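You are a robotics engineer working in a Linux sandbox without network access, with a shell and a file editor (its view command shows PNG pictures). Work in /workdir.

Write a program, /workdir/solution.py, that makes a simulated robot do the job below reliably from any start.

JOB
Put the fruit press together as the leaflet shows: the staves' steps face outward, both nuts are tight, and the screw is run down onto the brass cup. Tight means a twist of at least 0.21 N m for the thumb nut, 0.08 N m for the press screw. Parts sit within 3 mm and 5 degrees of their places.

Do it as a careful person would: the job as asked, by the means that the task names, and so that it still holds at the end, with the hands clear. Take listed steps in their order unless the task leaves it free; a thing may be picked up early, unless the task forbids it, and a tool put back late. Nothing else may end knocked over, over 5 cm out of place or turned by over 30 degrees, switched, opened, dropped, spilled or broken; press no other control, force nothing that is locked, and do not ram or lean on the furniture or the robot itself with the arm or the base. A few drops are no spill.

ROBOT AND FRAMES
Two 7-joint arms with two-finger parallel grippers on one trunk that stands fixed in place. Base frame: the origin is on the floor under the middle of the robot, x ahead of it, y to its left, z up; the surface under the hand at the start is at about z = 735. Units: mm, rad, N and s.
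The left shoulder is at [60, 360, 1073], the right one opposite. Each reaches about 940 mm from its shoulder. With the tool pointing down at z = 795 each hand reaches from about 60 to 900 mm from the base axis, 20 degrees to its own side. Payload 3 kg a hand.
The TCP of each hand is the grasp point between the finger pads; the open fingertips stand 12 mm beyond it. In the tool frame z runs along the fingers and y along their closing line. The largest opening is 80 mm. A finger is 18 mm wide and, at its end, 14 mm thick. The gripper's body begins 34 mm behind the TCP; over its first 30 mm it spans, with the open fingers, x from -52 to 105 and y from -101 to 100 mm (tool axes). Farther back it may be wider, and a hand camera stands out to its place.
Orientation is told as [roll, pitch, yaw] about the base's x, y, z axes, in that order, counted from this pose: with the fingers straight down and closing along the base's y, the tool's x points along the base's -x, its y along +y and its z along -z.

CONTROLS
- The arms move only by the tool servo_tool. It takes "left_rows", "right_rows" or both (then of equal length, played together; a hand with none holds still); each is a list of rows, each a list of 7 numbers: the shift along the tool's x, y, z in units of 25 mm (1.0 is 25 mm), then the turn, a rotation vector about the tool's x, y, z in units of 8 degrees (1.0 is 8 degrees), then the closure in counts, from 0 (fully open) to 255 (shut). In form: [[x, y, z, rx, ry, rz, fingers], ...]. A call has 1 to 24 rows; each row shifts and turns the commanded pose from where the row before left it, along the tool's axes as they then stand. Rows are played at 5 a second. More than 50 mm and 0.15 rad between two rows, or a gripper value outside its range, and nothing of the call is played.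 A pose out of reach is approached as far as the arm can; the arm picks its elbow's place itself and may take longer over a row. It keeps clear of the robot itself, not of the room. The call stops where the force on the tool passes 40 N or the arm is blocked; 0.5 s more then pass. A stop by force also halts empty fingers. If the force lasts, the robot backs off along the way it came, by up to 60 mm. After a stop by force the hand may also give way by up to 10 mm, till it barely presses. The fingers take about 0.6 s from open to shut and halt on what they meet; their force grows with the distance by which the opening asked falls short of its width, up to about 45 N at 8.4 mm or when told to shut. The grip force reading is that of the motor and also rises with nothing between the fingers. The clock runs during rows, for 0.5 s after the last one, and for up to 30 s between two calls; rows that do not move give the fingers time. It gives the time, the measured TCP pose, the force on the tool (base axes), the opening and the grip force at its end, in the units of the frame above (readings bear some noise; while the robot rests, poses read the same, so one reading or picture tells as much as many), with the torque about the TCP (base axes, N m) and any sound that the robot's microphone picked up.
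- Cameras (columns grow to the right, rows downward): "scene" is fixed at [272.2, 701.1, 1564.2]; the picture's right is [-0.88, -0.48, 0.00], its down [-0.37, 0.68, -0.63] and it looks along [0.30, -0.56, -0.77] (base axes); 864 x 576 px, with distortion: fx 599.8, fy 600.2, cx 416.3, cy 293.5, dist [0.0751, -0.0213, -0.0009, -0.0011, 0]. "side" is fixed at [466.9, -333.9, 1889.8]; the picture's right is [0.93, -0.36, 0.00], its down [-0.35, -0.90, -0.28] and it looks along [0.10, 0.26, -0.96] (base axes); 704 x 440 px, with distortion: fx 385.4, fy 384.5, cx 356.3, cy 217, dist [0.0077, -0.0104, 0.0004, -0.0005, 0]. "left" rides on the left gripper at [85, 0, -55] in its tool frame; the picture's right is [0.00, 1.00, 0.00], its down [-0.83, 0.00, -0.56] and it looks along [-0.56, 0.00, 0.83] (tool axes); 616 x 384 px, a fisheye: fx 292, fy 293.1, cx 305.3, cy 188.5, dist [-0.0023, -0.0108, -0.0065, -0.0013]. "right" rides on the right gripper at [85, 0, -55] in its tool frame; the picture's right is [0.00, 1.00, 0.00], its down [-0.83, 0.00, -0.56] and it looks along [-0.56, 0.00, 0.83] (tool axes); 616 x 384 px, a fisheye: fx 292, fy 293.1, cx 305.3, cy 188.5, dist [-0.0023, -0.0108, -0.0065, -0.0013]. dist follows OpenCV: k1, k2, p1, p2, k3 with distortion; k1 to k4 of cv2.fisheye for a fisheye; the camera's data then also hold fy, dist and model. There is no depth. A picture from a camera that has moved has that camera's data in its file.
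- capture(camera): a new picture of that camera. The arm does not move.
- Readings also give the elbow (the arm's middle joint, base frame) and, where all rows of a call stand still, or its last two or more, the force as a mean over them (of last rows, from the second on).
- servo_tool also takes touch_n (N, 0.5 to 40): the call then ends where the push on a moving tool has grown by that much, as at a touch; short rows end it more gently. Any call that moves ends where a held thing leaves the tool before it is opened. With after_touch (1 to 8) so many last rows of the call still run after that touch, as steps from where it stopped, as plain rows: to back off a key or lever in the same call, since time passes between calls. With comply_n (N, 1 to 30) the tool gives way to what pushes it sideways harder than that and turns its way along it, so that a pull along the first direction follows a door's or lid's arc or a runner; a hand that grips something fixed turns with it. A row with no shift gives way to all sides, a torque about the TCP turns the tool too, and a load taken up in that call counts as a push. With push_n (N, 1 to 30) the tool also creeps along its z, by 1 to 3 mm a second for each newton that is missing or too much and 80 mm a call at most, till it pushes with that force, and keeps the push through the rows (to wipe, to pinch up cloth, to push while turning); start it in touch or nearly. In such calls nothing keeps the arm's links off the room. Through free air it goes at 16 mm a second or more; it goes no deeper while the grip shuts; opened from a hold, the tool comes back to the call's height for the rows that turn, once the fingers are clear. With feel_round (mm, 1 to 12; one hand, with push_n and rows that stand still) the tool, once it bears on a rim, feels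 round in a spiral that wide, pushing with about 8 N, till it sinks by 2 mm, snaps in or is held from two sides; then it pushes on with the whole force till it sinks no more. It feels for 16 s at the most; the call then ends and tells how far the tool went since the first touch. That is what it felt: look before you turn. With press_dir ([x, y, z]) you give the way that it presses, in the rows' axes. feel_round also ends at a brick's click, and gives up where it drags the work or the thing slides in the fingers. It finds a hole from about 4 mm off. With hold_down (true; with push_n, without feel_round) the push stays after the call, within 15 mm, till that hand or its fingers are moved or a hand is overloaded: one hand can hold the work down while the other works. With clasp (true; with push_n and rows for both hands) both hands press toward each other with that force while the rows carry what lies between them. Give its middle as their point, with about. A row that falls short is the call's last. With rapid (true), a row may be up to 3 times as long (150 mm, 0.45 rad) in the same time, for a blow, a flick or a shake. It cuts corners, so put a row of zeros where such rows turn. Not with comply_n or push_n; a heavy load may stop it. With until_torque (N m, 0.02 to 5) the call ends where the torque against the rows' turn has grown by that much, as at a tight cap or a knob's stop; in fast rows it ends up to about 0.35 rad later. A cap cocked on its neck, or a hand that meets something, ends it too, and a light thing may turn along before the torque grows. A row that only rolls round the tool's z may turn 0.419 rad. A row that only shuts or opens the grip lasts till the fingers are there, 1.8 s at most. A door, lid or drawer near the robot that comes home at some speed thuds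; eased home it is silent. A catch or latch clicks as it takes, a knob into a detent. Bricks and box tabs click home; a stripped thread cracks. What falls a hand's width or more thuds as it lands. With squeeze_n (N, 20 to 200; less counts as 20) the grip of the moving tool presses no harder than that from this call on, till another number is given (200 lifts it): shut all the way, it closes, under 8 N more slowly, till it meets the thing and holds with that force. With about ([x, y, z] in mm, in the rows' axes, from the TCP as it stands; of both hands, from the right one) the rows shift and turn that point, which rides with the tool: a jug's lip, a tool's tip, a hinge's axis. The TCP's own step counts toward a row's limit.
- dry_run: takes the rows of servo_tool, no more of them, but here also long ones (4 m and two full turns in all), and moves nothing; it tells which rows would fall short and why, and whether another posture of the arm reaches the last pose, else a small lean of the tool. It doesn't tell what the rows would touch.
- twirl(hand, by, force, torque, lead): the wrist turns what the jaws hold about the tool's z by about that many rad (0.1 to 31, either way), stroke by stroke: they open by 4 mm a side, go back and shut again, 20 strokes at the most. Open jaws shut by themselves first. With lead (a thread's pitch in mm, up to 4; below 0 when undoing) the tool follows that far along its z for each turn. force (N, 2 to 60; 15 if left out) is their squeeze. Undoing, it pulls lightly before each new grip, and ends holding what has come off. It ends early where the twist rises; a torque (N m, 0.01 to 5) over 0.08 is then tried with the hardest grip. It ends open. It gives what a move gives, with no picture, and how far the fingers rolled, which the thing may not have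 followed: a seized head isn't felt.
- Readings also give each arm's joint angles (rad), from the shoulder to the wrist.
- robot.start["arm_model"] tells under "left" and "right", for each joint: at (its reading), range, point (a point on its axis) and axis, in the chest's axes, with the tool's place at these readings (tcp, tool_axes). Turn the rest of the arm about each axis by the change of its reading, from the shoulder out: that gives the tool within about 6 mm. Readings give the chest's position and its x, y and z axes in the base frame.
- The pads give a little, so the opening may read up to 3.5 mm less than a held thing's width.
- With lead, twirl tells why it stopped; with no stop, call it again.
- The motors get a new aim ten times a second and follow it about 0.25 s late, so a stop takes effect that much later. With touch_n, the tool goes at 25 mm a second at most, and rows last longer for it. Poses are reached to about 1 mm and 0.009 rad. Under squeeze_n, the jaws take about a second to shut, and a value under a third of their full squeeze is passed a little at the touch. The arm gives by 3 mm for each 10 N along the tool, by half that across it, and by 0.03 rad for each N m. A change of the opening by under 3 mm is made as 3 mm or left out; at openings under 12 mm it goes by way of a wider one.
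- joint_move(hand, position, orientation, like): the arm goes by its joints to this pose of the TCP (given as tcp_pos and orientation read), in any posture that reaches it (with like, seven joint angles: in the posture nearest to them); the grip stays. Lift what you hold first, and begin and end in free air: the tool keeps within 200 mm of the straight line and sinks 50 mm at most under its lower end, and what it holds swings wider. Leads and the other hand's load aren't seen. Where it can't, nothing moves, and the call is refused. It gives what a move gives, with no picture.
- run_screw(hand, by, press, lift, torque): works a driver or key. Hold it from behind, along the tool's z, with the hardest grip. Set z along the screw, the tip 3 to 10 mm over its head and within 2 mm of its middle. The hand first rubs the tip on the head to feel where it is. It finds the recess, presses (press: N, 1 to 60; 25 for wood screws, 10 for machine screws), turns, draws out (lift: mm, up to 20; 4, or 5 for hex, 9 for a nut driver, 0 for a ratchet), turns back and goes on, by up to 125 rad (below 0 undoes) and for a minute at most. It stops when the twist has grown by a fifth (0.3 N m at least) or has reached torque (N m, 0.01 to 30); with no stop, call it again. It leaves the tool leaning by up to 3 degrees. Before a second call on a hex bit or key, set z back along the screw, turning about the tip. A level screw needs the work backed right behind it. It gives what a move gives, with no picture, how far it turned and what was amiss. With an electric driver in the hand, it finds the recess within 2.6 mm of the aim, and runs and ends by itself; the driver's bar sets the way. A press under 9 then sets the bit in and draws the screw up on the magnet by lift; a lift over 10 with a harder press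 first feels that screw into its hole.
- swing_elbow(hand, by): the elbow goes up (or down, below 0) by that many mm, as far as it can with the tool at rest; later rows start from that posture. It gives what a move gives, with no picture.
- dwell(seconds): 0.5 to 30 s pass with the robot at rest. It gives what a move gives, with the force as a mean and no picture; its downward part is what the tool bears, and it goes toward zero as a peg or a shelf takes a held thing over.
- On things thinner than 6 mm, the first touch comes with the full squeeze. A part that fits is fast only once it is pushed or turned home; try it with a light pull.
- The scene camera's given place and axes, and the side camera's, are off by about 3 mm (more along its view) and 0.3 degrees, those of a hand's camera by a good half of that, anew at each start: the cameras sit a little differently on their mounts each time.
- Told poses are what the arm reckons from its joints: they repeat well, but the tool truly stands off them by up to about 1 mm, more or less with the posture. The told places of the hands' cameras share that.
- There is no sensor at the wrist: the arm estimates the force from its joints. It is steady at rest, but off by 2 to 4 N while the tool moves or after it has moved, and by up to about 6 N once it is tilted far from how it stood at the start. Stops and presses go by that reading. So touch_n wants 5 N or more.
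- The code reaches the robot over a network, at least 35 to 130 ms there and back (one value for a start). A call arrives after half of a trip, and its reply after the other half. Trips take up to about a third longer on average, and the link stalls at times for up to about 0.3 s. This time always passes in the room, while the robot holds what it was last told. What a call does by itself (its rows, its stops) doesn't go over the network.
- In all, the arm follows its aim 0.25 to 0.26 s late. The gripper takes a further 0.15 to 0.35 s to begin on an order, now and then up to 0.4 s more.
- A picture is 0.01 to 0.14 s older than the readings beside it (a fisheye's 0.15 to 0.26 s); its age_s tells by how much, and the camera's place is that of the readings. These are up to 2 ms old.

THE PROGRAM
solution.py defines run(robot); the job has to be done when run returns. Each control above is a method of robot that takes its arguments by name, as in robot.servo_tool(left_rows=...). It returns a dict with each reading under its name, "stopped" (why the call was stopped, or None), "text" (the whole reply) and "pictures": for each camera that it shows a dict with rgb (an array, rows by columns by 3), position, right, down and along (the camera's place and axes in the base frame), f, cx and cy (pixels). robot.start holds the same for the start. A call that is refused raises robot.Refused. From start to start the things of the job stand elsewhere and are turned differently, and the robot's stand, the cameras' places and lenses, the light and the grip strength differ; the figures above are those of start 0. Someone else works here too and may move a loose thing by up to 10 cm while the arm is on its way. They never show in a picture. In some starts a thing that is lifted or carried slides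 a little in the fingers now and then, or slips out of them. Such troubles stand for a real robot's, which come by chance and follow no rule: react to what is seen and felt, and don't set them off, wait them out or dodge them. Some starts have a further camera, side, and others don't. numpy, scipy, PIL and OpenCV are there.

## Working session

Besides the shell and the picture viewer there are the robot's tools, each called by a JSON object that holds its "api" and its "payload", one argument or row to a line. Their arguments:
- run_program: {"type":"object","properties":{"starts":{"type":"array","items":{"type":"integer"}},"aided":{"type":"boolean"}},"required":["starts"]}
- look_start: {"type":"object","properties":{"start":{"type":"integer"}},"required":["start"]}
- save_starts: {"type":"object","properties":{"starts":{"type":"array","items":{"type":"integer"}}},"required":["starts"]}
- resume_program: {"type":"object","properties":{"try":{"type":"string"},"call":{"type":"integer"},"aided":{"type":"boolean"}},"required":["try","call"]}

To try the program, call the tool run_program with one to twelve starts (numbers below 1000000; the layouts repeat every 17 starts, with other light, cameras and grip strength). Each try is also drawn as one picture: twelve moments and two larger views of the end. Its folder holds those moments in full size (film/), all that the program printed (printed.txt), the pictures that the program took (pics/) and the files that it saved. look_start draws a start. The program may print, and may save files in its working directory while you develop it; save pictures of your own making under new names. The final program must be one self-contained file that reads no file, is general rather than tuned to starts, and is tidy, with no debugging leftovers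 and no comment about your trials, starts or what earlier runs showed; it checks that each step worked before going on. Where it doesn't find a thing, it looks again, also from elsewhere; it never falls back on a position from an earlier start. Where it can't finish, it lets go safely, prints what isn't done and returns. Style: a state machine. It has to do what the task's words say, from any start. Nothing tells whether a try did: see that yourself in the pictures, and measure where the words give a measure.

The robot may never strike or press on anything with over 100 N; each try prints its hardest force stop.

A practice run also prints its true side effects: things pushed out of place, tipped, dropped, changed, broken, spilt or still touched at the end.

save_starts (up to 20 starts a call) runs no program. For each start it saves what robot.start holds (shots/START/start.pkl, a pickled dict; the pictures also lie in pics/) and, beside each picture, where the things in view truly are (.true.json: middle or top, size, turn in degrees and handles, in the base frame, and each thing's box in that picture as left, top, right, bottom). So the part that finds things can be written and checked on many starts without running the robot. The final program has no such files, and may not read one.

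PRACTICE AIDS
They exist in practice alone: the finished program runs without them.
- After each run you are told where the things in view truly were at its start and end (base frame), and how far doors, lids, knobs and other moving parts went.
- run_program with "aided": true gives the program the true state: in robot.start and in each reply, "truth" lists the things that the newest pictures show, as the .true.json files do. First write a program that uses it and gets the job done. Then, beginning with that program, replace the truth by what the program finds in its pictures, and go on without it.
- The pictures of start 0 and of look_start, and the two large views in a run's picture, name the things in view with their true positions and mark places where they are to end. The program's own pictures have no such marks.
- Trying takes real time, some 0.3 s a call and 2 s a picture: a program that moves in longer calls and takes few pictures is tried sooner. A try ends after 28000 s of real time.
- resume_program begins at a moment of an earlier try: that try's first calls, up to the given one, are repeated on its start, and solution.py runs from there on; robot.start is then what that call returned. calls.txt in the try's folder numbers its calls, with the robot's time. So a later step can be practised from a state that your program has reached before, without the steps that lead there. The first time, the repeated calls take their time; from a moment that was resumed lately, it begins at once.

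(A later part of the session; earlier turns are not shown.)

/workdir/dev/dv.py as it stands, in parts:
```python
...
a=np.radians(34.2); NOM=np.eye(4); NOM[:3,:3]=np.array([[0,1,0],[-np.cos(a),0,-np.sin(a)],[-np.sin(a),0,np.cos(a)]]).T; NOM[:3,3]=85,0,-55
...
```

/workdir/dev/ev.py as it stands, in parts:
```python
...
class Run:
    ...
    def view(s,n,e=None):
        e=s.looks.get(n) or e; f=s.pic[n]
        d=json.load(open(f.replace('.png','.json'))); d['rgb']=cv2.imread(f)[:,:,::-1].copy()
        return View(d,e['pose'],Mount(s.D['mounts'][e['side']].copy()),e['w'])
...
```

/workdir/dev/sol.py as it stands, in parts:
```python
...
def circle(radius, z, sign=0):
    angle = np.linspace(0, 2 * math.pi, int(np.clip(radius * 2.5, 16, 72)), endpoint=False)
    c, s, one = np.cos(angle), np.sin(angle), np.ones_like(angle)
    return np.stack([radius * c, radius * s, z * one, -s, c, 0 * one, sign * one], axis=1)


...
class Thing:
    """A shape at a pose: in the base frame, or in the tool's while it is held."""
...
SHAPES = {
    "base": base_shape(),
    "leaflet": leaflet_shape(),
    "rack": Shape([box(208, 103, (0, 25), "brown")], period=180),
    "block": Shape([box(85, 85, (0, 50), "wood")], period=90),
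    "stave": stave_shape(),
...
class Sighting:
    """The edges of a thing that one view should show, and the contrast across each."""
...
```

```bash
cd /workdir; grep -h "!!!" runs/036_*/log.txt runs/030_*/log.txt | sort | uniq -c | sort -rn; cat src/4_survey*
```

```text
     12   !!! the nut does not sit in its place
      9   !!! the beam did not go in
      7   !!! the beam has slid in the fingers
      6   !!! the stave has slipped out of the fingers
      5   !!! the beam is not where it was
      4   !!! the plate is not where it was
      3   !!! the left arm was stopped on its way
      3   !!! the beam has slipped out of the fingers
      2   !!! the stave did not go in
      1   !!! the wide hoop is not where it was
      1   !!! the screw does not sit in its place
      1   !!! the screw did not go in
      1   !!! the nut is not where it was
      1   !!! the narrow hoop has slipped out of the fingers
      1   !!! the cup is not where it was
      1   !!! the cup has slipped out of the fingers
      1   !!! the beam had to be dragged out of a corner
      1   !!! the base is not where it was
# ---------------------------------------------------------------- finding things

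# Mean and spread of log(red / green), log(green / blue) and log(green), less the table's.
COLOURS = {
    "table": ((0.0, 0.0, -0.03), (0.035, 0.06, 0.25)),
    "red": ((0.53, -0.05, -0.75), (0.2, 0.1, 0.5)),
    "print": ((0.6, 0.0, -1.4), (0.35, 0.3, 0.55)),
    "brass": ((0.08, 0.52, 0.03), (0.09, 0.28, 0.3)),
    "wood": ((0.14, 0.19, -0.22), (0.07, 0.09, 0.25)),
    "brown": ((0.19, 0.19, -0.8), (0.08, 0.16, 0.33)),
    "dark": ((0.0, 0.0, -1.15), (0.09, 0.18, 0.6)),
    "steel": ((-0.02, -0.12, -0.15), (0.045, 0.07, 0.5)),
}


def likeness(tones, colour, shade=0.0):
    """In the shade, allowed for up to so deep, a material looks darker and richer."""
    mean, spread = np.array(COLOURS[colour], np.float32)
    if shade:
        mean = mean + np.clip((mean[2] - tones[..., 2:]) / 0.8, 0, shade) * (*mean[:2], -0.8)
    return np.exp(-(((tones - mean) / spread) ** 2).sum(axis=-1) / 2)


def stand_out(image, blur):
    return image - cv2.GaussianBlur(image, (0, 0), blur)


class Chart:
    """Maps of the materials at given heights above the table, fused from several views."""
    CELL = 2.5

    def __init__(self, views, region=((270, 1080), (-680, 680))):
        axes = [np.arange(low - 40, high + 40, self.CELL) for low, high in region]
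        grid = np.meshgrid(*axes, indexing="ij")
        self.ground = np.stack([*grid, np.full_like(grid[0], TABLE)], axis=-1)
        self.views = views
        self.tones = [self.tones_of(view) for view in views]
        self.levels = {}

    @staticmethod
    def tones_of(view):
        """The picture's tones less the table's, and where the hand is not in the way."""
        red, green, blue = np.moveaxis(np.log(view.image + 4), -1, 0)
        tones = np.dstack([red - green, green - blue, green])
        hand = [solid.moved(view.pose) for thing in view.carried for solid in thing.solids()]
        free = view.shows(np.moveaxis(np.indices(green.shape)[::-1], 0, -1))
        free = (free & ~view.silhouette(hand, 5)).astype(np.float32)
        x, y = np.mgrid[330:1000:8, -620:620:8]
        pixels = view.project(apply(view.to_camera(), np.dstack([x, y, 0 * x + TABLE])))
        seen = view.sample(pixels, tones)[view.sample(pixels, free) > 0.9]
        seen = seen[seen[:, 2] >= np.percentile(seen[:, 2], 40)] if len(seen) else np.zeros((1, 3))
        table = np.median(seen, axis=0)
        for _ in range(8):
            weight = np.exp(-(((seen - table) / (0.03, 0.04, 0.15)) ** 2).sum(axis=1)) + 1e-9
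            table = weight @ seen / weight.sum()
        return np.dstack([tones - table, free]).astype(np.float32)

    def layer(self, colour, height):
        """How much each cell at that height looks like the material."""
        if height not in self.levels:
            level = []
            for view, tones in zip(self.views, self.tones):
                points = apply(view.to_camera(), self.ground + height * UP).astype(np.float32)
                drop = (view.pose @ view.mount.pose)[2, 3] - TABLE - height
                seen = view.sample(view.project(points), tones)
                steep = max(drop, 0) / norm(points, axis=-1)
                level.append((seen[..., :3].astype(np.float16),
                              (seen[..., 3] * steep ** 8).astype(np.float32)))
            self.levels = {height: level}
        alike = sum(weight * likeness(seen, colour) for seen, weight in self.levels[height])
        return alike / (sum(weight for _, weight in self.levels[height]) + 1e-3)

    def table(self):
        """The bounds of the table top, in x and in y."""
        bare = self.layer("table", 0) > 0.4
        xs = self.ground[bare.mean(axis=1) > 0.3, 0, 0]
        ys = self.ground[0, bare.mean(axis=0) > 0.3, 1]
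        return np.array([(xs[0], xs[-1]), (ys[0], ys[-1])])

    def templates(self, shape):
        """For each material and height, the shape's top faces against their surroundings."""
        reach = max(norm(s.pose[:2, 3]) + norm(s.half) for s in shape.solids if s.colour) + 14
        axis = np.arange(-int(reach / self.CELL), int(reach / self.CELL) + 1) * self.CELL
        x, y = np.meshgrid(axis, axis, indexing="ij")
        faces = []
        for solid in shape.solids:
            if solid.colour:
                top = solid.pose[2, 3] + (solid.half[2] if solid.pose[2, 2] > 0.99 else 0)
                gap = solid.distance(np.dstack([x, y, 0 * x + top - 0.01]))
                if solid.colour == "print":
                    gap = np.hypot((x - solid.pose[0, 3]) * 2, y - solid.pose[1, 3]) - solid.half[0]
                faces.append((solid.colour, round(top), gap))
        templates = {}
        for colour, top in sorted({face[:2] for face in faces}, key=lambda face: face[::-1]):
            own = np.min([g for c, t, g in faces if (c, t) == (colour, top)], axis=0)
            alike = np.min([g for c, t, g in faces if c == colour], axis=0)
            higher = np.min([g for c, t, g in faces if t > top] + [0 * x + 9], axis=0)
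            inside = np.clip(1 - own / 1.2, 0, 1) * (higher > 0.5)
            around = (own < 12) & (alike > 4)
            if inside.any():
                templates[colour, top] = inside / inside.sum() - around / max(around.sum(), 1)
        if shape.alone:
            gap = np.min([g for _, _, g in faces], axis=0)
            inside, around = gap < 1, (gap > 6) & (gap < 14)
            templates["table", 0] = 0.5 * (around / around.sum() - inside / inside.sum())
        return templates

    def peaks(self, shape, taken=(), count=1, turns=None):
        """The best (score, pose) pairs for the shape standing on the table, clear of the taken."""
        templates = self.templates(shape)
        layers = [self.layer(*key) for key in templates]
        size = len(next(iter(templates.values())))
        if turns is None:
            turns = np.arange(0, shape.period, 330 / size) if shape.period > 30 else [0]
        best = np.full(self.ground.shape[:2], -1.0, np.float32)
        best_turn = np.zeros_like(best)
        for turn in turns:
            spin = cv2.getRotationMatrix2D(((size - 1) / 2,) * 2, turn, 1)
            score = sum(cv2.filter2D(layer, -1, cv2.warpAffine(template, spin, (size, size)),
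                                     borderType=cv2.BORDER_CONSTANT)
                        for layer, template in zip(layers, templates.values())) / len(layers)
            best_turn[score > best] = turn
            best = np.maximum(best, score)
        for thing in taken:
            for solid in thing.solids():
                level = self.ground + (solid.pose[2, 3] - TABLE) * UP
                best[solid.distance(level) < 10] = -1
        found = []
        for _ in range(count):
            cell = np.unravel_index(np.argmax(best), best.shape)
            found.append((float(best[cell]), frame(*self.ground[cell], best_turn[cell])))
            best[norm(self.ground - self.ground[cell], axis=-1) < 26] = -1
        return found

    def find(self, name, taken, count=1, shape=None, turns=None):
        """Up to so many things of that name whose colours and edges the views bear out."""
        shape = shape or SHAPES[name]
        rated = []
        for score, pose in self.peaks(shape, taken, count + 2, turns):
            if score > 0.12 and (len(rated) < count or score > 0.7 * rated[count - 1][1]):
                thing = Thing(name, shape, pose)
                match = measure(thing, self.views, (6, 6, 0, 0, 0, min(shape.period, 6)), taken)
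                rated.append((score * match, score, thing))
        rated.sort(key=first, reverse=True)
        return [thing for rating, _, thing in rated[:count] if rating > 0.07]


def lookalikes(thing):
    """Its pose, and the poses that fill nearly the same space."""
    middle = frame(*thing.shape.middle)
    quarters = range(0, 360, 90)
    turns = {"stave": [frame(yaw=a, roll=b) for a in quarters for b in (0, 180)],
             "beam": [frame(roll=a) for a in quarters],
             "cup": [np.eye(4), frame(roll=180)],
             "nut": [frame(yaw=a, roll=b) for a in (0, 15) for b in (0, 180)]}
    return [thing.pose @ middle @ turn @ inv(middle) for turn in turns.get(thing.name, [np.eye(4)])]


def identify(thing, guesses, views, others, spread, odds=lambda poses: [1]):
    """Give the thing the pose, measured from each guess, that most edges bear out.

    Returns its rating, which is much like a match.
    """
    rated = []
    for thing.pose in list(guesses):
        match = measure(thing, views, spread, others)
        shown = sum(len(s.points) for s in sight([(view, thing) for view in views], others, 1))
        rated.append((match * (shown / 400) ** 0.3 * odds(thing.pose[None])[0] ** 0.5, thing.pose))
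    rating, thing.pose = max(rated, key=first)
    return rating


class Hunt:
    """The search for a fallen thing, which may stand, lie or lean at any height.

    A state is the place of its middle, its heading, its lean and its turn about its own axis.
    """
    LEANS = {0: 2, 50: 1, 70: 1, 90: 4, 110: 1, 130: 1, 180: 1}     # with the effort spent on each

    def __init__(self, thing, views, region, others):
        self.thing, self.views, self.region, self.others = thing, views, region, others
        self.room = Room(others)
        self.solids = [solid for solid in thing.shape.solids if solid.colour]
        self.chart = Chart(views, region)
        self.gains = [self.gains_of(view, tones) for view, tones in zip(views, self.chart.tones)]
        self.cores = [surface([replace(solid, half=np.maximum(solid.half - 2.5, 0.1))], 14)
                      for solid in self.solids]
        self.middle = thing.shape.middle
        self.random = np.random.default_rng(0)

    def gains_of(self, view, tones):
        """For each of the thing's solids, how much each pixel speaks for it."""
        tones, free = tones[..., :3], tones[..., 3]
        own = {solid.colour: likeness(tones, solid.colour, 1.3) for solid in self.solids}
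        known, explained = False, 0
        for colour in ("", *COLOURS):
            solids = [s for s in self.room.solids if s.colour == colour and s.bore < 20]
            cover = view.silhouette(solids, 1)
            share = 1 if colour in ("", *own) else likeness(tones, colour)
            known, explained = known | cover, np.maximum(explained, cover * share)
        gains = {colour: np.where(known, np.maximum(seen - explained, 0),
                                  stand_out(seen ** 0.7 * ~known, 25) - 0.2)
                 for colour, seen in own.items()}
        return [(gains[solid.colour] * free).astype(np.float32) for solid in self.solids]

    def poses(self, states):
        poses = np.tile(np.eye(4), (len(states), 1, 1))
        poses[:, :3, :3] = Rotation.from_euler("ZYZ", states[:, 3:], degrees=True).as_matrix()
        poses[:, :3, 3] = states[:, :3] - poses[:, :3, :3] @ self.middle
        return poses

    def seeds(self):
        """For each lean, states that put one of the thing's solids on a patch of its colour."""
        heights = np.arange(8, 100, 15)
        odds = 0
        for view, gains in zip(self.views, self.gains):
            levels = [view.project(apply(view.to_camera(), self.chart.ground + height * UP))
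                      for height in heights]
            odds += np.array([[view.sample(pixels, gain) for gain in gains] for pixels in levels])
        odds = odds.astype(float).clip(1e-3) ** 2
        for angle, effort in self.LEANS.items():
            count = 2500 * effort
            cells = self.random.choice(odds.size, count, p=odds.ravel() / odds.sum())
            level, which, i, j = np.unravel_index(cells, odds.shape)
            turns = np.c_[self.random.uniform(0, 360, count), np.full(count, angle),
                          90 * self.random.integers(4, size=count)]
            offsets = np.array([solid.pose[:3, 3] - self.middle for solid in self.solids])[which]
            offsets = Rotation.from_euler("ZYZ", turns, degrees=True).apply(offsets)
            patches = self.chart.ground[i, j] + heights[level, None] * UP
            yield effort, np.c_[patches - offsets, turns]

    def plausible(self, poses):
        """How likely each pose is for lying low, in the region and not within other things."""
        points = apply_all(poses, np.vstack(self.cores)[::2])
        sunk = np.clip(self.room.depths(points) / 3, 0, 1).mean(axis=1)
        lowest = points[..., 2].min(axis=1) - TABLE
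        low = np.interp(lowest, (-10, -3, 5, 30, 70, 140), (0, 1, 1, 0.8, 0.6, 0))
        middles = points[..., :2].mean(axis=1)
        inside = (middles == middles.clip(*self.region.T)).all(axis=1)
        return (1 - sunk) ** 4 * low * inside

    def cover(self, states):
        """How much of the thing's colours each state would cover in the views."""
        poses, total = self.poses(states), 0
        for view, gains in zip(self.views, self.gains):
            seen = view.to_camera() @ poses
            for solid, core, gain in zip(self.solids, self.cores, gains):
                points = apply_all(seen, core)
                ray = points.mean(axis=1, keepdims=True)
                ray = (ray @ seen[:, :3, :3])[:, 0] @ solid.pose[:3, :3] / norm(ray, axis=2)
                area = np.abs(ray) @ (solid.half.prod() / solid.half)
                total += area * view.sample(view.project(points), gain).mean(axis=1)
        return total * self.plausible(poses)

    def guesses(self):
        """The best few poses of each lean, by their colours and well apart."""
        for effort, states in self.seeds():
            rating = self.cover(states)
            for size in np.geomspace(1, 0.15, 30):
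                order = np.argsort(-rating)
                _, firsts = np.unique(states[order, :4] // 15, axis=0, return_index=True)
                best = order[np.sort(firsts)[:int(300 * effort * size)]]
                states, rating = states[best], rating[best]
                tries = states + size * self.random.normal(0, (6, 6, 6, 12, 0, 0), states.shape)
                rated = self.cover(tries)
                states[rated > rating], rating = tries[rated > rating], np.maximum(rated, rating)
            for k in range(effort + 2):
                best = states[[np.argmax(rating)]]
                gaps = norm((states - best)[:, :3], axis=1)
                turns = np.abs(wrap((states - best)[:, 3]))
                rating[gaps + turns < 20 if k < effort else gaps < 60] = -np.inf
                yield self.poses(best)[0]

    def settle(self, guesses, spread):
        return identify(self.thing, guesses, self.views, self.others, spread, self.plausible)

    def run(self, hints):
        """Returns how well the views show the thing at the pose that it is given."""
        self.settle([*hints, *self.guesses()], (7, 7, 6, 6, 6, 8))
        self.settle([self.thing.pose, self.thing.rested()], (7, 7, 3, 2, 2, 8))
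        if self.thing.shape.period > 30:
            self.settle([pose @ frame(yaw=yaw) for pose in lookalikes(self.thing)
                         for yaw in (0, -15, 15, -30, 30)], (7, 7, 6, 3, 3, 8))
        return self.settle(lookalikes(self.thing), (5, 5, 4, 3, 3, 5))
```

```bash
cd /workdir; n=$(grep -n "===== beam" runs/036_start69/log.txt | head -1 | cut -d: -f1); tail -n +$n runs/036_start69/log.txt | grep -vE "^[A-Z_]+ after| [lr] [0-9]+  \[.*w [0-9.]+ +$" | sed -E 's/ F\[/ F[/; s/stopped in row/row/' | cut -c1-215 | head -90
```

```text
===== beam right grip [-2.6 -1.5 32.4 30.0 0.0 -30.0] () seat [0 0 172 0 0 180]
    @271 beam m0.79 [0.4 0.3 0.0 0.0 0.0 -0.1] -> [892.5 -484.5 735.0 -16.3]
  #273 t525 r 12 touch_n=8 [889.2 -485.9 766.8 13.6 -0.2 -29.9] F[-1.6 0.2 0.9] Tz -0.01 w 46.2  
    @274 beam m0.72 [-0.0 0.2 0.0 0.0 0.0 -0.0] -> [892.5 -484.3 735.0 -16.3]
  #277 t534 r 24  [634.2 -193.1 996.5 118.6 0.1 -30.5] F[0.1 1.0 -4.7] Tz 0.09 w 26.3 q3 44 
  #279 t535 r 4  [585.6 -202.3 992.4 118.6 0.1 -30.5] F[0.6 -1.5 -2.6] Tz 0.02 w 26.3 q3 47 
    @280 beam(held) m0.55 [0.2 0.0 1.6 0.3 3.6 1.3] -> [0.2 0.0 1.6 0.3 3.6 1.3]
    @280 base m0.70 [-0.7 -0.5 0.1 0.0 0.0 -0.0] -> [633.1 -188.3 735.1 -91.5]
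  #281 t539 r 16 touch_n=10 [634.8 -191.1 976.5 120.0 -0.7 -33.2] F[1.6 -0.1 -4.0] Tz 0.16 w 26.3 q3 44 
  #282 t541 r 16 touch_n=6 [635.5 -191.4 973.6 120.0 -0.4 -33.7] F[1.5 -0.4 -3.9] Tz 0.32 w 26.3 q3 44 row 5 (right hand): TOUCH
  #283 t542 r 15 touch_n=6 [634.6 -191.8 973.5 120.0 -0.4 -33.7] F[1.4 -0.8 -3.8] Tz 0.16 w 26.3 q3 44 row 4 (right hand): TOUCH
  #284 t559 r 2 push_n=8 feel_round=3 [637.8 -191.6 973.6 120.5 -0.3 -33.7] F[0.1 1.7 3.1] Tz -0.07 w 26.3 q3 43 the right tool went since the first touch: [3.0, 0.2, -0.1]
  !!! the beam did not go in
  #285 t561 r 4  [637.5 -192.4 995.5 120.2 -0.2 -33.7] F[-0.3 -0.3 -4.4] Tz 0.03 w 26.3 q3 44 
  #286 t562 r 3  [634.5 -191.4 996.8 119.5 -0.8 -33.4] F[1.0 -1.1 -3.8] Tz 0.19 w 26.3 q3 44 
  #288 t564 r 4  [586.3 -199.8 992.4 119.4 -0.8 -33.4] F[0.1 -0.2 -2.8] Tz 0.08 w 26.3 q3 47 
    @289 beam(held) m0.52 [-0.2 0.1 -0.0 0.5 0.9 1.0] -> [-0.1 0.1 1.6 0.8 4.6 2.2]
    @289 base m0.71 [1.2 0.5 0.0 0.0 0.0 -0.0] -> [633.5 -189.5 735.1 -91.5]
  #290 t568 r 15 touch_n=10 [635.9 -192.4 976.7 121.0 -0.5 -34.9] F[0.3 0.4 -3.6] Tz 0.06 w 26.3 q3 43 
  #291 t569 r 16 touch_n=6 [634.9 -192.5 973.6 121.1 -0.6 -34.4] F[0.7 0.4 -3.7] Tz 0.1 w 26.3 q3 43 row 5 (right hand): TOUCH
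  #292 t570 r 15 touch_n=6 [635.8 -193.0 973.4 121.1 -0.6 -34.4] F[0.8 0.9 -4.2] Tz 0.19 w 26.3 q3 43 row 3 (right hand): TOUCH
  #293 t580 r 2 push_n=8 feel_round=3 [639.5 -195.2 963.3 122.4 -1.8 -36.3] F[-0.1 -0.1 -1.2] Tz 0.24 w 26.3 q3 43 the right tool went since the first touch: [3.7, -2.2, -10.1]|row 2 (right hand): it sank and bears 
  #294 t581 r 1  [639.5 -195.2 963.4 122.4 -1.8 -36.3] F[-0.4 0.2 1.2] Tz 0.19 w 46.2 q3 43 
  #295 t583 r 5  [639.3 -195.2 1008.4 122.4 -1.8 -36.3] F[0.4 -0.4 -0.6] Tz 0.08 w 46.2 q3 45 
    @296 beam m0.16 [0.0 0.0 0.0 -0.0 0.0 0.0] -> [637.5 -190.6 929.8 89.5]
  !!! the beam is not where it was
  #297 t584 r 1  [639.4 -195.2 1008.3 122.4 -1.8 -36.3] F[0.3 -0.6 -0.9] Tz 0.07 w 46.2 q3 45 
  #298 t585 r 5  [639.6 -195.3 1053.0 122.4 -1.8 -36.3] F[-1.2 -1.5 -1.2] Tz -0.01 w 46.2 q3 45 
  #301 t592 r joint_move position=[400.0, -560.0, 1130.0] orientation=[0.0, 0.0, 0.0] like=[-0.5, -0.4, 0.0, 2.4, 0.0, 1.1, -0.5316340617301378] [400.3 -560.2 1130.4 -0.0 -0.1 -0.2] F[-0.2 0.1 0.4] Tz 0.0 w 79.9  
    @307 beam m0.41 [-0.0 -0.5 0.0 -0.0 0.0 -7.1] -> [638.0 -190.6 929.8 82.4]
===== beam right grip [0.0 0.0 17.0 0.0 0.0 0.0] () seat [0 0 172 0 0 180]
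    @309 beam m0.47 [0.2 0.3 -0.0 0.0 0.0 3.0] -> [637.7 -190.4 929.8 85.4]
  #311 t612 r 11 touch_n=8 [637.6 -190.4 946.5 85.5 -0.2 -2.0] F[-0.4 0.5 0.7] Tz -0.07 w 45.9  
    @312 beam m0.35 [-0.5 0.4 0.0 0.0 -0.0 1.2] -> [637.3 -190.9 929.7 86.5]
  #314 t615 r 4  [637.6 -192.7 949.7 85.6 0.2 -1.7] F[3.2 1.0 -6.9] Tz 0.18 w 30.0  row 4 (right hand): the force on the tool passed its limit at 41 N (the readings are from after the stop)
  #315 t616 r 9  [635.5 -194.4 961.6 85.2 1.1 -2.2] F[2.7 -2.3 -1.7] Tz 0.03 w 26.3  row 3 (right hand): the force on the tool passed its limit at 40 N (the readings are from after the stop)
  #316 t619 r dwell seconds=0.8 [633.8 -194.9 981.4 85.3 1.4 -2.2] F[0.8 -0.4 0.5] Tz 0.06 w 0.0  
  !!! the beam has slipped out of the fingers
  #322 t628 r 11  [538.2 -221.4 1015.0 16.0 -0.1 9.7] F[1.4 0.1 -1.0] Tz -0.06 w 79.5 q3 46 
  #324 t631 r 11  [566.0 -250.3 1015.3 76.4 0.4 10.2] F[0.7 0.5 0.1] Tz -0.13 w 79.5 q3 44 
    @327 beam m0.72 [-1.7 1.0 -57.4 -3.4 -2.1 -178.0] -> [631.2 -193.6 907.1 -92.7]
===== beam right grip [1.0 0.0 18.4 0.0 0.0 10.0] () seat [0 0 172 0 0 180]
  #328 t642 r 21  [631.7 -192.8 970.5 87.1 0.1 10.1] F[0.0 0.2 0.7] Tz -0.08 w 45.5 q3 52 
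    @329 beam m0.74 [0.3 -0.2 0.0 0.0 0.0 -0.1] -> [631.3 -193.3 907.1 87.1]
  #331 t645 r 12 touch_n=8 [631.9 -192.3 925.9 87.0 -0.2 9.8] F[1.4 -0.3 0.0] Tz 0.04 w 45.5 q3 49 
    @332 beam m0.58 [0.0 0.2 0.0 0.0 0.0 0.2] -> [631.2 -193.3 907.1 87.3]
  #333 t647 r 1  [631.9 -192.3 925.9 87.1 -0.3 9.8] F[1.9 0.0 0.3] Tz -0.01 w 30.0 q3 49 
  #334 t649 r 4  [631.6 -192.1 949.8 87.0 -0.2 9.8] F[-0.2 -0.5 -4.8] Tz -0.17 w 30.0 q3 50 
  #335 t651 r 9  [633.1 -188.8 981.1 88.7 -0.2 10.1] F[-0.9 -1.0 -4.1] Tz -0.11 w 30.0 q3 52 
  #337 t653 r 4  [580.3 -195.0 982.2 88.7 -0.1 10.1] F[0.3 0.2 -3.0] Tz -0.16 w 30.0 q3 58 
    @338 beam(held) m0.60 [-0.1 -0.1 0.4 -0.2 -0.0 -0.1] -> [-0.1 -0.1 0.4 -0.2 -0.0 -0.1]
    @338 base m0.61 [4.2 -1.8 -0.1 0.0 0.0 0.4] -> [631.6 -193.6 734.9 -91.1]
  #339 t657 r 17 touch_n=10 [632.1 -192.5 961.8 88.7 -0.2 10.1] F[1.2 -0.1 -4.7] Tz -0.05 w 30.0 q3 52 
  #340 t659 r 16 touch_n=6 [631.9 -193.1 958.9 88.7 -0.2 10.0] F[1.0 -1.0 -3.6] Tz -0.09 w 30.0 q3 51 row 4 (right hand): TOUCH
  #341 t660 r 15 touch_n=6 [631.2 -192.0 959.0 88.7 -0.1 10.0] F[0.9 -1.1 -3.5] Tz -0.13 w 30.0 q3 51 row 3 (right hand): TOUCH
  #342 t665 r 2 push_n=8 feel_round=3 [628.7 -194.0 949.5 88.6 -0.6 5.7] F[0.5 -2.8 -2.3] Tz -0.12 w 30.0 q3 52 the right tool went since the first touch: [-2.6, -1.8, -9.5]|row 2 (right hand): it sank and bears aga
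  #343 t666 r 1  [628.7 -194.0 949.6 88.6 -0.6 5.7] F[0.2 -2.6 -0.5] Tz -0.1 w 45.9 q3 52 
  #344 t668 r 5  [628.7 -193.4 994.7 88.6 -0.6 5.7] F[0.8 -1.4 0.1] Tz -0.16 w 45.9 q3 55 
    @345 beam m0.19 [0.0 0.0 0.0 -0.0 0.0 -0.0] -> [628.9 -193.6 930.7 88.7]
  !!! the beam is not where it was
  #346 t669 r 1  [628.8 -193.4 994.5 88.6 -0.6 5.7] F[0.9 -1.7 0.3] Tz -0.16 w 45.9 q3 55 
  #347 t670 r 5  [628.6 -193.9 1039.7 88.6 -0.6 5.7] F[0.8 0.2 -1.1] Tz -0.15 w 45.9 q3 57 
  #350 t677 r 11  [534.5 -221.1 1016.1 16.0 -0.2 9.9] F[0.4 -0.2 -3.0] Tz 0.0 w 79.9 q3 88 
  #352 t680 r 11  [561.4 -250.1 1014.8 76.4 0.1 9.9] F[1.1 0.1 -0.5] Tz -0.18 w 79.9 q3 89 
  #354 t685 r 19  [542.6 -183.2 1014.9 -43.7 0.2 9.9] F[1.2 0.6 -0.8] Tz -0.06 w 79.9 q3 69 
    @355 beam m0.58 [-0.4 0.1 0.0 -0.0 0.0 -1.0] -> [628.8 -194.1 930.6 87.7]
===== beam right grip [-1.0 0.0 18.4 0.0 0.0 -10.0] () seat [0 0 172 0 0 180]
  #356 t690 r 21  [628.5 -195.5 993.8 87.9 -0.1 -14.2] F[0.1 -0.6 1.0] Tz -0.01 w 45.9 q3 78 
    @357 beam m0.60 [-0.3 -0.1 0.0 -0.0 -0.0 1.0] -> [628.9 -194.4 930.6 88.7]
  #358 t693 r 11 touch_n=8 [629.1 -197.1 949.7 88.5 -0.5 -14.6] F[-1.4 -0.5 0.3] Tz 0.02 w 45.9 q3 73 
    @359 beam m0.44 [-0.4 0.2 0.0 0.0 0.0 -0.4] -> [628.7 -194.8 930.6 88.3]
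  #360 t695 r 1  [629.0 -196.9 949.3 88.7 -0.4 -14.6] F[-1.5 0.1 0.2] Tz 0.1 w 30.0 q3 73 
  #361 t698 r 4  [627.1 -200.1 951.7 88.6 -0.2 -14.5] F[-2.9 -1.6 -4.7] Tz -0.15 w 30.0 q3 73 row 4 (right hand): the force on the tool passed its limit at 42 N (the readings are from after the stop)
  #362 t700 r 9  [629.3 -196.4 977.9 89.3 0.4 -10.3] F[-1.5 -1.2 -2.8] Tz 0.02 w 30.0 q3 75 
  #364 t702 r 4  [576.1 -202.8 976.6 89.3 0.4 -10.3] F[0.8 0.2 -3.7] Tz 0.12 w 30.0 q3 84 
    @365 beam(held) m0.72 [-0.4 -0.0 1.5 0.2 -1.6 0.0] -> [-0.4 -0.0 1.5 0.2 -1.6 0.0]
    @365 base m0.68 [2.0 -0.8 0.2 0.0 0.0 -0.5] -> [630.8 -195.7 735.2 -91.6]
  #366 t706 r 15 touch_n=10 [630.9 -197.2 962.7 88.4 -0.2 -8.2] F[1.4 -0.4 -2.4] Tz 0.09 w 30.0 q3 72 
  #367 t707 r 16 touch_n=6 [631.0 -198.1 959.7 88.4 0.2 -8.5] F[0.7 -0.5 -3.9] Tz -0.11 w 30.0 q3 71 row 5 (right hand): TOUCH
  #368 t709 r 15 touch_n=6 [631.1 -197.1 959.7 88.4 0.4 -8.3] F[0.2 -0.3 -3.8] Tz 0.03 w 30.0 q3 71 row 4 (right hand): TOUCH
  #369 t714 r 2 push_n=8 feel_round=3 [627.7 -199.7 949.8 88.3 -0.0 -13.2] F[0.0 -1.1 -1.8] Tz 0.02 w 30.0 q3 72 the right tool went since the first touch: [-3.0, -2.8, -9.9]|row 2 (right hand): it sank and bears ag
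  #370 t716 r 1  [627.7 -199.7 949.8 88.3 -0.0 -13.2] F[-0.5 -0.4 1.1] Tz 0.07 w 45.9 q3 72 
  #371 t717 r 5  [627.9 -199.3 994.6 88.3 -0.0 -13.2] F[-0.7 -0.9 -1.0] Tz 0.04 w 45.9 q3 78 
    @372 beam m0.18 [-0.0 -0.0 -0.0 -0.0 -0.0 -0.0] -> [627.9 -196.4 930.2 88.2]
  !!! the beam is not where it was
  #373 t718 r 1  [627.9 -199.3 994.5 88.3 -0.0 -13.2] F[-0.5 -0.6 -1.3] Tz 0.04 w 45.9 q3 78 
  #374 t720 r 5  [628.1 -200.0 1039.8 88.3 -0.0 -13.2] F[0.1 0.9 0.7] Tz 0.1 w 45.9 q3 83 
  #376 t724 r 15  [398.8 -559.8 1129.8 -0.1 0.1 -0.1] F[0.6 -1.8 -0.2] Tz -0.04 w 79.9 q3 130 
  #377 t728 r joint_move position=[400.0, -560.0, 1130.0] orientation=[0.0, 0.0, 0.0] like=[-0.5, -0.4, 0.0, 2.4, 0.0, 1.1, -0.5316340617301378] [400.0 -560.2 1130.2 -0.1 0.1 0.3] F[-0.4 -0.5 -0.6] Tz -0.12 w 79.9  
    @383 beam m0.63 [-0.1 -0.6 0.0 -0.0 0.0 -0.7] -> [628.4 -196.5 930.2 87.6]
```

```bash
cd /workdir; cat src/3_vision*; sed -n 1,60p src/1_geometry*
```

```text
# ---------------------------------------------------------------- pictures

CAMERA = frame(85, 0, -55, pitch=-34.2) @ frame(yaw=90)     # as built, in the tool frame


@dataclass(eq=False)
class Mount:
    """Where a hand's camera sits in the tool frame."""
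    pose: np.ndarray


class View:
    """A picture of a hand's camera, with the tool's pose, its opening and its load."""

    def __init__(self, picture, pose, mount, opening, load=None):
        self.pose, self.mount = pose, mount
        self.fingers = Thing("fingers", finger_shape(opening), np.eye(4), held=True)
        self.carried = [self.fingers, load] if load else [self.fingers]
        self.focal = np.array([picture["f"], picture.get("fy", picture["f"])])
        self.centre = np.array([picture["cx"], picture["cy"]]) - 0.5
        self.lens = np.r_[np.asarray(picture["dist"], float)[3::-1], 1]
        self.image = cv2.GaussianBlur(picture["rgb"].astype(np.float32), (0, 0), 0.6)

    def to_camera(self, thing=None):
        """The pose that takes a thing's points, or the base frame's, to the camera's axes."""
        if thing is None:
            return inv(self.pose @ self.mount.pose)
        return (inv(self.mount.pose) if thing.held else self.to_camera()) @ thing.pose

    def project(self, points):
        radius = np.hypot(points[..., 0], points[..., 1]) + 1e-9
        angle = np.arctan2(radius, points[..., 2])
        scale = angle * np.polyval(self.lens, np.minimum(angle, 1.2) ** 2) / radius
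        return points[..., :2] * scale[..., None] * self.focal + self.centre

    def shows(self, pixels):
        """Whether the pixels lie in the lens's circle and above the gripper's body."""
        across, down = np.moveaxis((pixels - self.centre) / self.focal, -1, 0)
        return ((np.hypot(across, down) < 1.0) & (pixels[..., 1] > 3)
                & (down < 0.63 - 0.2 * across ** 2))

    def silhouette(self, solids, grow):
        """The pixels that the solids cover, and so many more all round."""
        cover = np.zeros(self.image.shape[:2], np.uint8)
        for solid in solids:
            pixels = self.project(apply(self.to_camera(), surface([solid], 12)))
            hull = cv2.convexHull(pixels.astype(np.int32))
            cv2.fillConvexPoly(cover, hull, 1)
            cv2.polylines(cover, [hull], True, 1, 2 * grow + 1)
        return cover > 0

    def sample(self, pixels, image=None):
        return cv2.remap(self.image if image is None else image, pixels.astype(np.float32),
                         None, cv2.INTER_LINEAR, borderMode=cv2.BORDER_REPLICATE)


class Sighting:
    """The edges of a thing that one view should show, and the contrast across each."""
    STEP = 0.25

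    def __init__(self, view, thing, others, slack):
        self.view, self.thing = view, thing
        to_camera = view.to_camera(thing)
        eye = inv(to_camera)[:3, 3]
        edges = np.vstack([thing.shape.marks] + [
            solid.edges(eye) for solid in thing.shape.solids if solid.sharp])
        edges = move_edges(to_camera, edges)
        edges = edges[view.shows(view.project(edges[:, :3]))]
        for other in [] if thing is view.fingers else {thing, *view.carried, *others}:
            pose = view.to_camera(other)
            for solid in other.shape.solids:
                grow = -0.15 if other is thing else 1.0
                edges = edges[~solid.moved(pose).hides(edges[:, :3], np.zeros(3), grow)]
        pixels = view.project(edges[:, :3])
        along = view.project(edges[:, :3] + edges[:, 3:6]) - pixels
        per_mm = norm(along, axis=1)
        scale = view.focal[0] / norm(edges[:, :3], axis=1)
        keep = per_mm > 0.3 * scale
        self.points = apply(inv(to_camera), edges[keep, :3])
        self.pixels, along = pixels[keep], along[keep] / per_mm[keep, None]
        self.normals = along[:, ::-1] * [1, -1]
        if not keep.any():
            return
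        self.middle = int((slack * scale.max() + 4) / self.STEP)
        offsets = np.arange(-self.middle - 3, self.middle + 4) * self.STEP
        across = self.pixels[:, None] + self.normals[:, None] * offsets[:, None]
        profile = sum(view.sample(across + k * along[:, None]) for k in (-1, 0, 1)) / 3
        slope = profile[:, 6:] - profile[:, :-6]
        sign = edges[keep, 6:]
        self.contrast = np.where(sign, np.maximum(sign * slope[..., 0], 0),
                                 norm(slope, axis=2) / math.sqrt(3))

    def offsets(self):
        """How far each edge has moved across itself since the sighting was made, in pixels."""
        pixels = self.view.project(apply(self.view.to_camera(self.thing), self.points))
        return ((pixels - self.pixels) * self.normals).sum(axis=1)

    def slopes(self, body, axes):
        """Change of the offsets with each of the body's six moves that is named."""
        pose, before = body.pose, self.offsets()
        columns = []
        for step in np.eye(6)[axes] * 0.05:
            body.pose = pose @ twist(step)
            columns.append((self.offsets() - before) / 0.05)
        body.pose = pose
        return np.array(columns).T

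    def peaks(self):
        c = self.contrast
        is_peak = (c[:, 1:-1] >= c[:, 2:]) & (c[:, 1:-1] > c[:, :-2])
        return np.pad(is_peak * np.clip((c[:, 1:-1] - 3) / 12, 0, 1), ((0, 0), (1, 1)))

    def rating(self, blur):
        """For each edge and offset, how near a clear edge of the picture is."""
        span = np.arange(-int(2 * blur / self.STEP), int(2 * blur / self.STEP) + 1)
        peaks = np.pad(self.peaks(), ((0, 0), (len(span) // 2,) * 2))
        width = self.contrast.shape[1]
        return np.max([peaks[:, i:i + width] * math.exp(-(k * self.STEP / blur) ** 2)
                       for i, k in enumerate(span)], axis=0)

    def matches(self, reach):
        """Offset and strength of the picture's best edge near each of the model's."""
        grid = (np.arange(self.contrast.shape[1]) - self.middle) * self.STEP
        near = np.exp(-((grid - self.offsets()[:, None]) / reach) ** 2)
        peaks = self.peaks()
        best = np.argmax(peaks * near * self.contrast ** 0.3, axis=1)
        best = np.clip(best, 1, len(grid) - 2)
        rows = np.arange(len(best))
        a, b, c = (self.contrast[rows, best + k] for k in (-1, 0, 1))
        fine = np.clip(0.5 * (a - c) / np.minimum(a - 2 * b + c, -1e-6), -1, 1)
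        return grid[best] + fine * self.STEP, peaks[rows, best] * (near[rows, best] > 0.1)


def sight(pairs, others, slack):
    sightings = [Sighting(view, thing, others, slack) for view, thing in pairs]
    return [s for s in sightings if len(s.points) >= 6]


def search(sightings, body, spread):
    """Move the body, within the spread of its six moves, to where the edges match best."""
    spread = np.asarray(spread, float)
    axes = spread > 0
    slopes = [s.slopes(body, axes) for s in sightings]
    random = np.random.default_rng(0)
    best = np.zeros((1, axes.sum()))
    for share, blur, count in ((1, 2.5, 2500), (0.25, 1.6, 1200), (0.08, 1.0, 600)):
        tries = best[random.integers(len(best), size=count)]
        tries = np.vstack([best, tries + random.uniform(-share, share, tries.shape)])
        score = -0.02 * sum(len(s.points) for s in sightings) * (tries ** 2).mean(axis=1)
        for s, slope in zip(sightings, slopes):
            rating = s.rating(blur)
            index = np.rint((tries * spread[axes]) @ slope.T / s.STEP).astype(int) + s.middle
            index = np.clip(index, 0, rating.shape[1] - 1)
            score += rating[np.arange(len(rating)), index].sum(axis=1)
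        best = tries[np.argsort(-score)[:12]]
    move = np.zeros(6)
    move[axes] = best[0] * spread[axes]
    body.pose = body.pose @ twist(move)


def adjust(sightings, priors):
    """Robust least squares on the edges. Priors: {body: (pose, its six uncertainties)}.

    Returns the share of the edges that the pictures show where they should be.
    """
    axes = {body: np.asarray(sigma) > 0 for body, (_, sigma) in priors.items()}
    ends = np.cumsum([a.sum() for a in axes.values()])
    columns = {body: slice(end - axes[body].sum(), end) for body, end in zip(axes, ends)}
    stiffness = np.concatenate([np.asarray(sigma, float)[axes[body]] ** -2
                                for body, (_, sigma) in priors.items()])
    blocks = []
    for s in sightings:
        blocks.append(np.zeros((len(s.points), ends[-1])))
        for body in {s.thing, s.view, s.view.mount} & set(priors):
            blocks[-1][:, columns[body]] = s.slopes(body, axes[body])
    jacobian = np.vstack(blocks)
    for reach in (2.5, 1.8, 1.3, 1.0, 1.0):
        found, strength = np.hstack([s.matches(reach) for s in sightings])
        error = np.concatenate([s.offsets() for s in sightings]) - found
        drift = np.concatenate([untwist(inv(pose) @ body.pose)[axes[body]]
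                                for body, (pose, _) in priors.items()])
        step = np.zeros(ends[-1])
        for _ in range(4):
            weight = strength / (1 + ((error + jacobian @ step) / (0.4 * reach)) ** 2) / 0.7 ** 2
            step = -np.linalg.solve((jacobian.T * weight) @ jacobian + np.diag(stiffness),
                                    jacobian.T @ (weight * error) + stiffness * drift)
        for body in priors:
            move = np.zeros(6)
            move[axes[body]] = step[columns[body]]
            body.pose = body.pose @ twist(move)
    return float(np.mean(strength * np.exp(-(error + jacobian @ step) ** 2)))


def measure(thing, views, spread, others=(), sigma=None):
    """Fit the thing's pose to the views; returns how well it matches, 0 to 1."""
    spread = np.asarray(spread, float)
    pairs = [(view, thing) for view in views]
    prior = thing.pose, spread if sigma is None else sigma
    size = max(norm(s.pose[:3, 3]) + norm(s.half) for s in thing.shape.solids)
    sightings = sight(pairs, others, norm(spread[:3]) + math.radians(spread[3:].max()) * size)
    if sightings:
        search(sightings, thing, spread)
        sightings = sight(pairs, others, 2)
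    return adjust(sightings, {thing: prior}) if sightings else 0.0


def calibrate(mount, views, base=None):
    """Fit the camera's mount to the finger pads in its views, and to the base if given."""
    pairs = [(view, view.fingers) for view in views]
    priors = {mount: (CAMERA, (2, 2, 2.5, 0.15, 0.15, 0.15))}
    if base is None:
        search(sight(pairs, [], 8), mount, (6, 6, 7, 0, 0, 0))
    else:
        measure(base, views, (4, 4, 4, 0, 0, 3))
        pairs += [(view, base) for view in views]
        priors[base] = base.pose, (9, 9, 9, 0, 0, 9)
        priors.update({view: (view.pose, (0.3, 0.3, 0.3, 0.06, 0.06, 0.06)) for view in views})
    return [adjust(sight(pairs, [], 2), priors) for _ in range(2)][-1]


"""Put the fruit press together.

The hand cameras survey the table and are calibrated on the press base. A state
machine then fetches the parts in the leaflet's order, measures each one before
the grasp and again in the fingers, sets it in its place by touch and checks
it. Last it tightens the nuts and runs the screw down onto the cup.

Lengths are in mm, angles in degrees, poses are 4 x 4 matrices.
"""
import itertools
import math
import operator
from collections import Counter
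from contextlib import suppress
from dataclasses import dataclass, field, replace
from enum import Enum, auto

import cv2
import numpy as np
from scipy.optimize import linear_sum_assignment
from scipy.spatial.transform import Rotation

TABLE = 735.0
UP = np.array([0.0, 0.0, 1.0])
FINGERS_DOWN = np.diag([-1.0, 1.0, -1.0, 1.0])
inv = np.linalg.inv
norm = np.linalg.norm
first = operator.itemgetter(0)


# ---------------------------------------------------------------- geometry

def unit(vector):
    return vector / norm(vector)


def across(vector, axis):
    """The direction of the vector's part that is square to the unit axis."""
    return unit(vector - (vector @ axis) * axis)


def frame(x=0.0, y=0.0, z=0.0, yaw=0.0, pitch=0.0, roll=0.0):
    pose = np.eye(4)
    pose[:3, :3] = Rotation.from_euler("ZYX", [yaw, pitch, roll], degrees=True).as_matrix()
    pose[:3, 3] = x, y, z
    return pose


def hand_frame(x=0.0, y=0.0, z=0.0, yaw=0.0, tilt=0.0):
    """Tool pose with the fingers down; a positive tilt lifts the camera."""
    return frame(x, y, z, yaw, tilt) @ FINGERS_DOWN


def twist(six):
    """Pose of a shift and a rotation vector."""
    pose = np.eye(4)
    pose[:3, :3] = cv2.Rodrigues(np.radians(np.asarray(six[3:], float)))[0]
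    pose[:3, 3] = six[:3]
    return pose
```

```bash
cd /workdir/dev; cat > v1.py <<'EOF'
from ev import *
R=Run(sys.argv[1]); ims=[]
for n in map(int,sys.argv[2:]):
    e=[e for e in R.events if n in e['n'] and e['name']=='base'][0]
    v=R.view(n); t=Thing('base',SHAPES['base'],e['after'])
    im=cv2.imread(R.pic[n]); im=cv2.resize(im,None,fx=2,fy=2,interpolation=cv2.INTER_CUBIC)
    s=Sighting(v,t,[],2)
    for p in s.pixels: cv2.circle(im,tuple(np.int32(p*2+0.5)),1,(0,255,0),-1)
    ims.append(im)
cv2.imwrite('/workdir/out/a.png',np.vstack(ims))
EOF
python3 v1.py 036_start69 336 338
```

```text
(no output)
```

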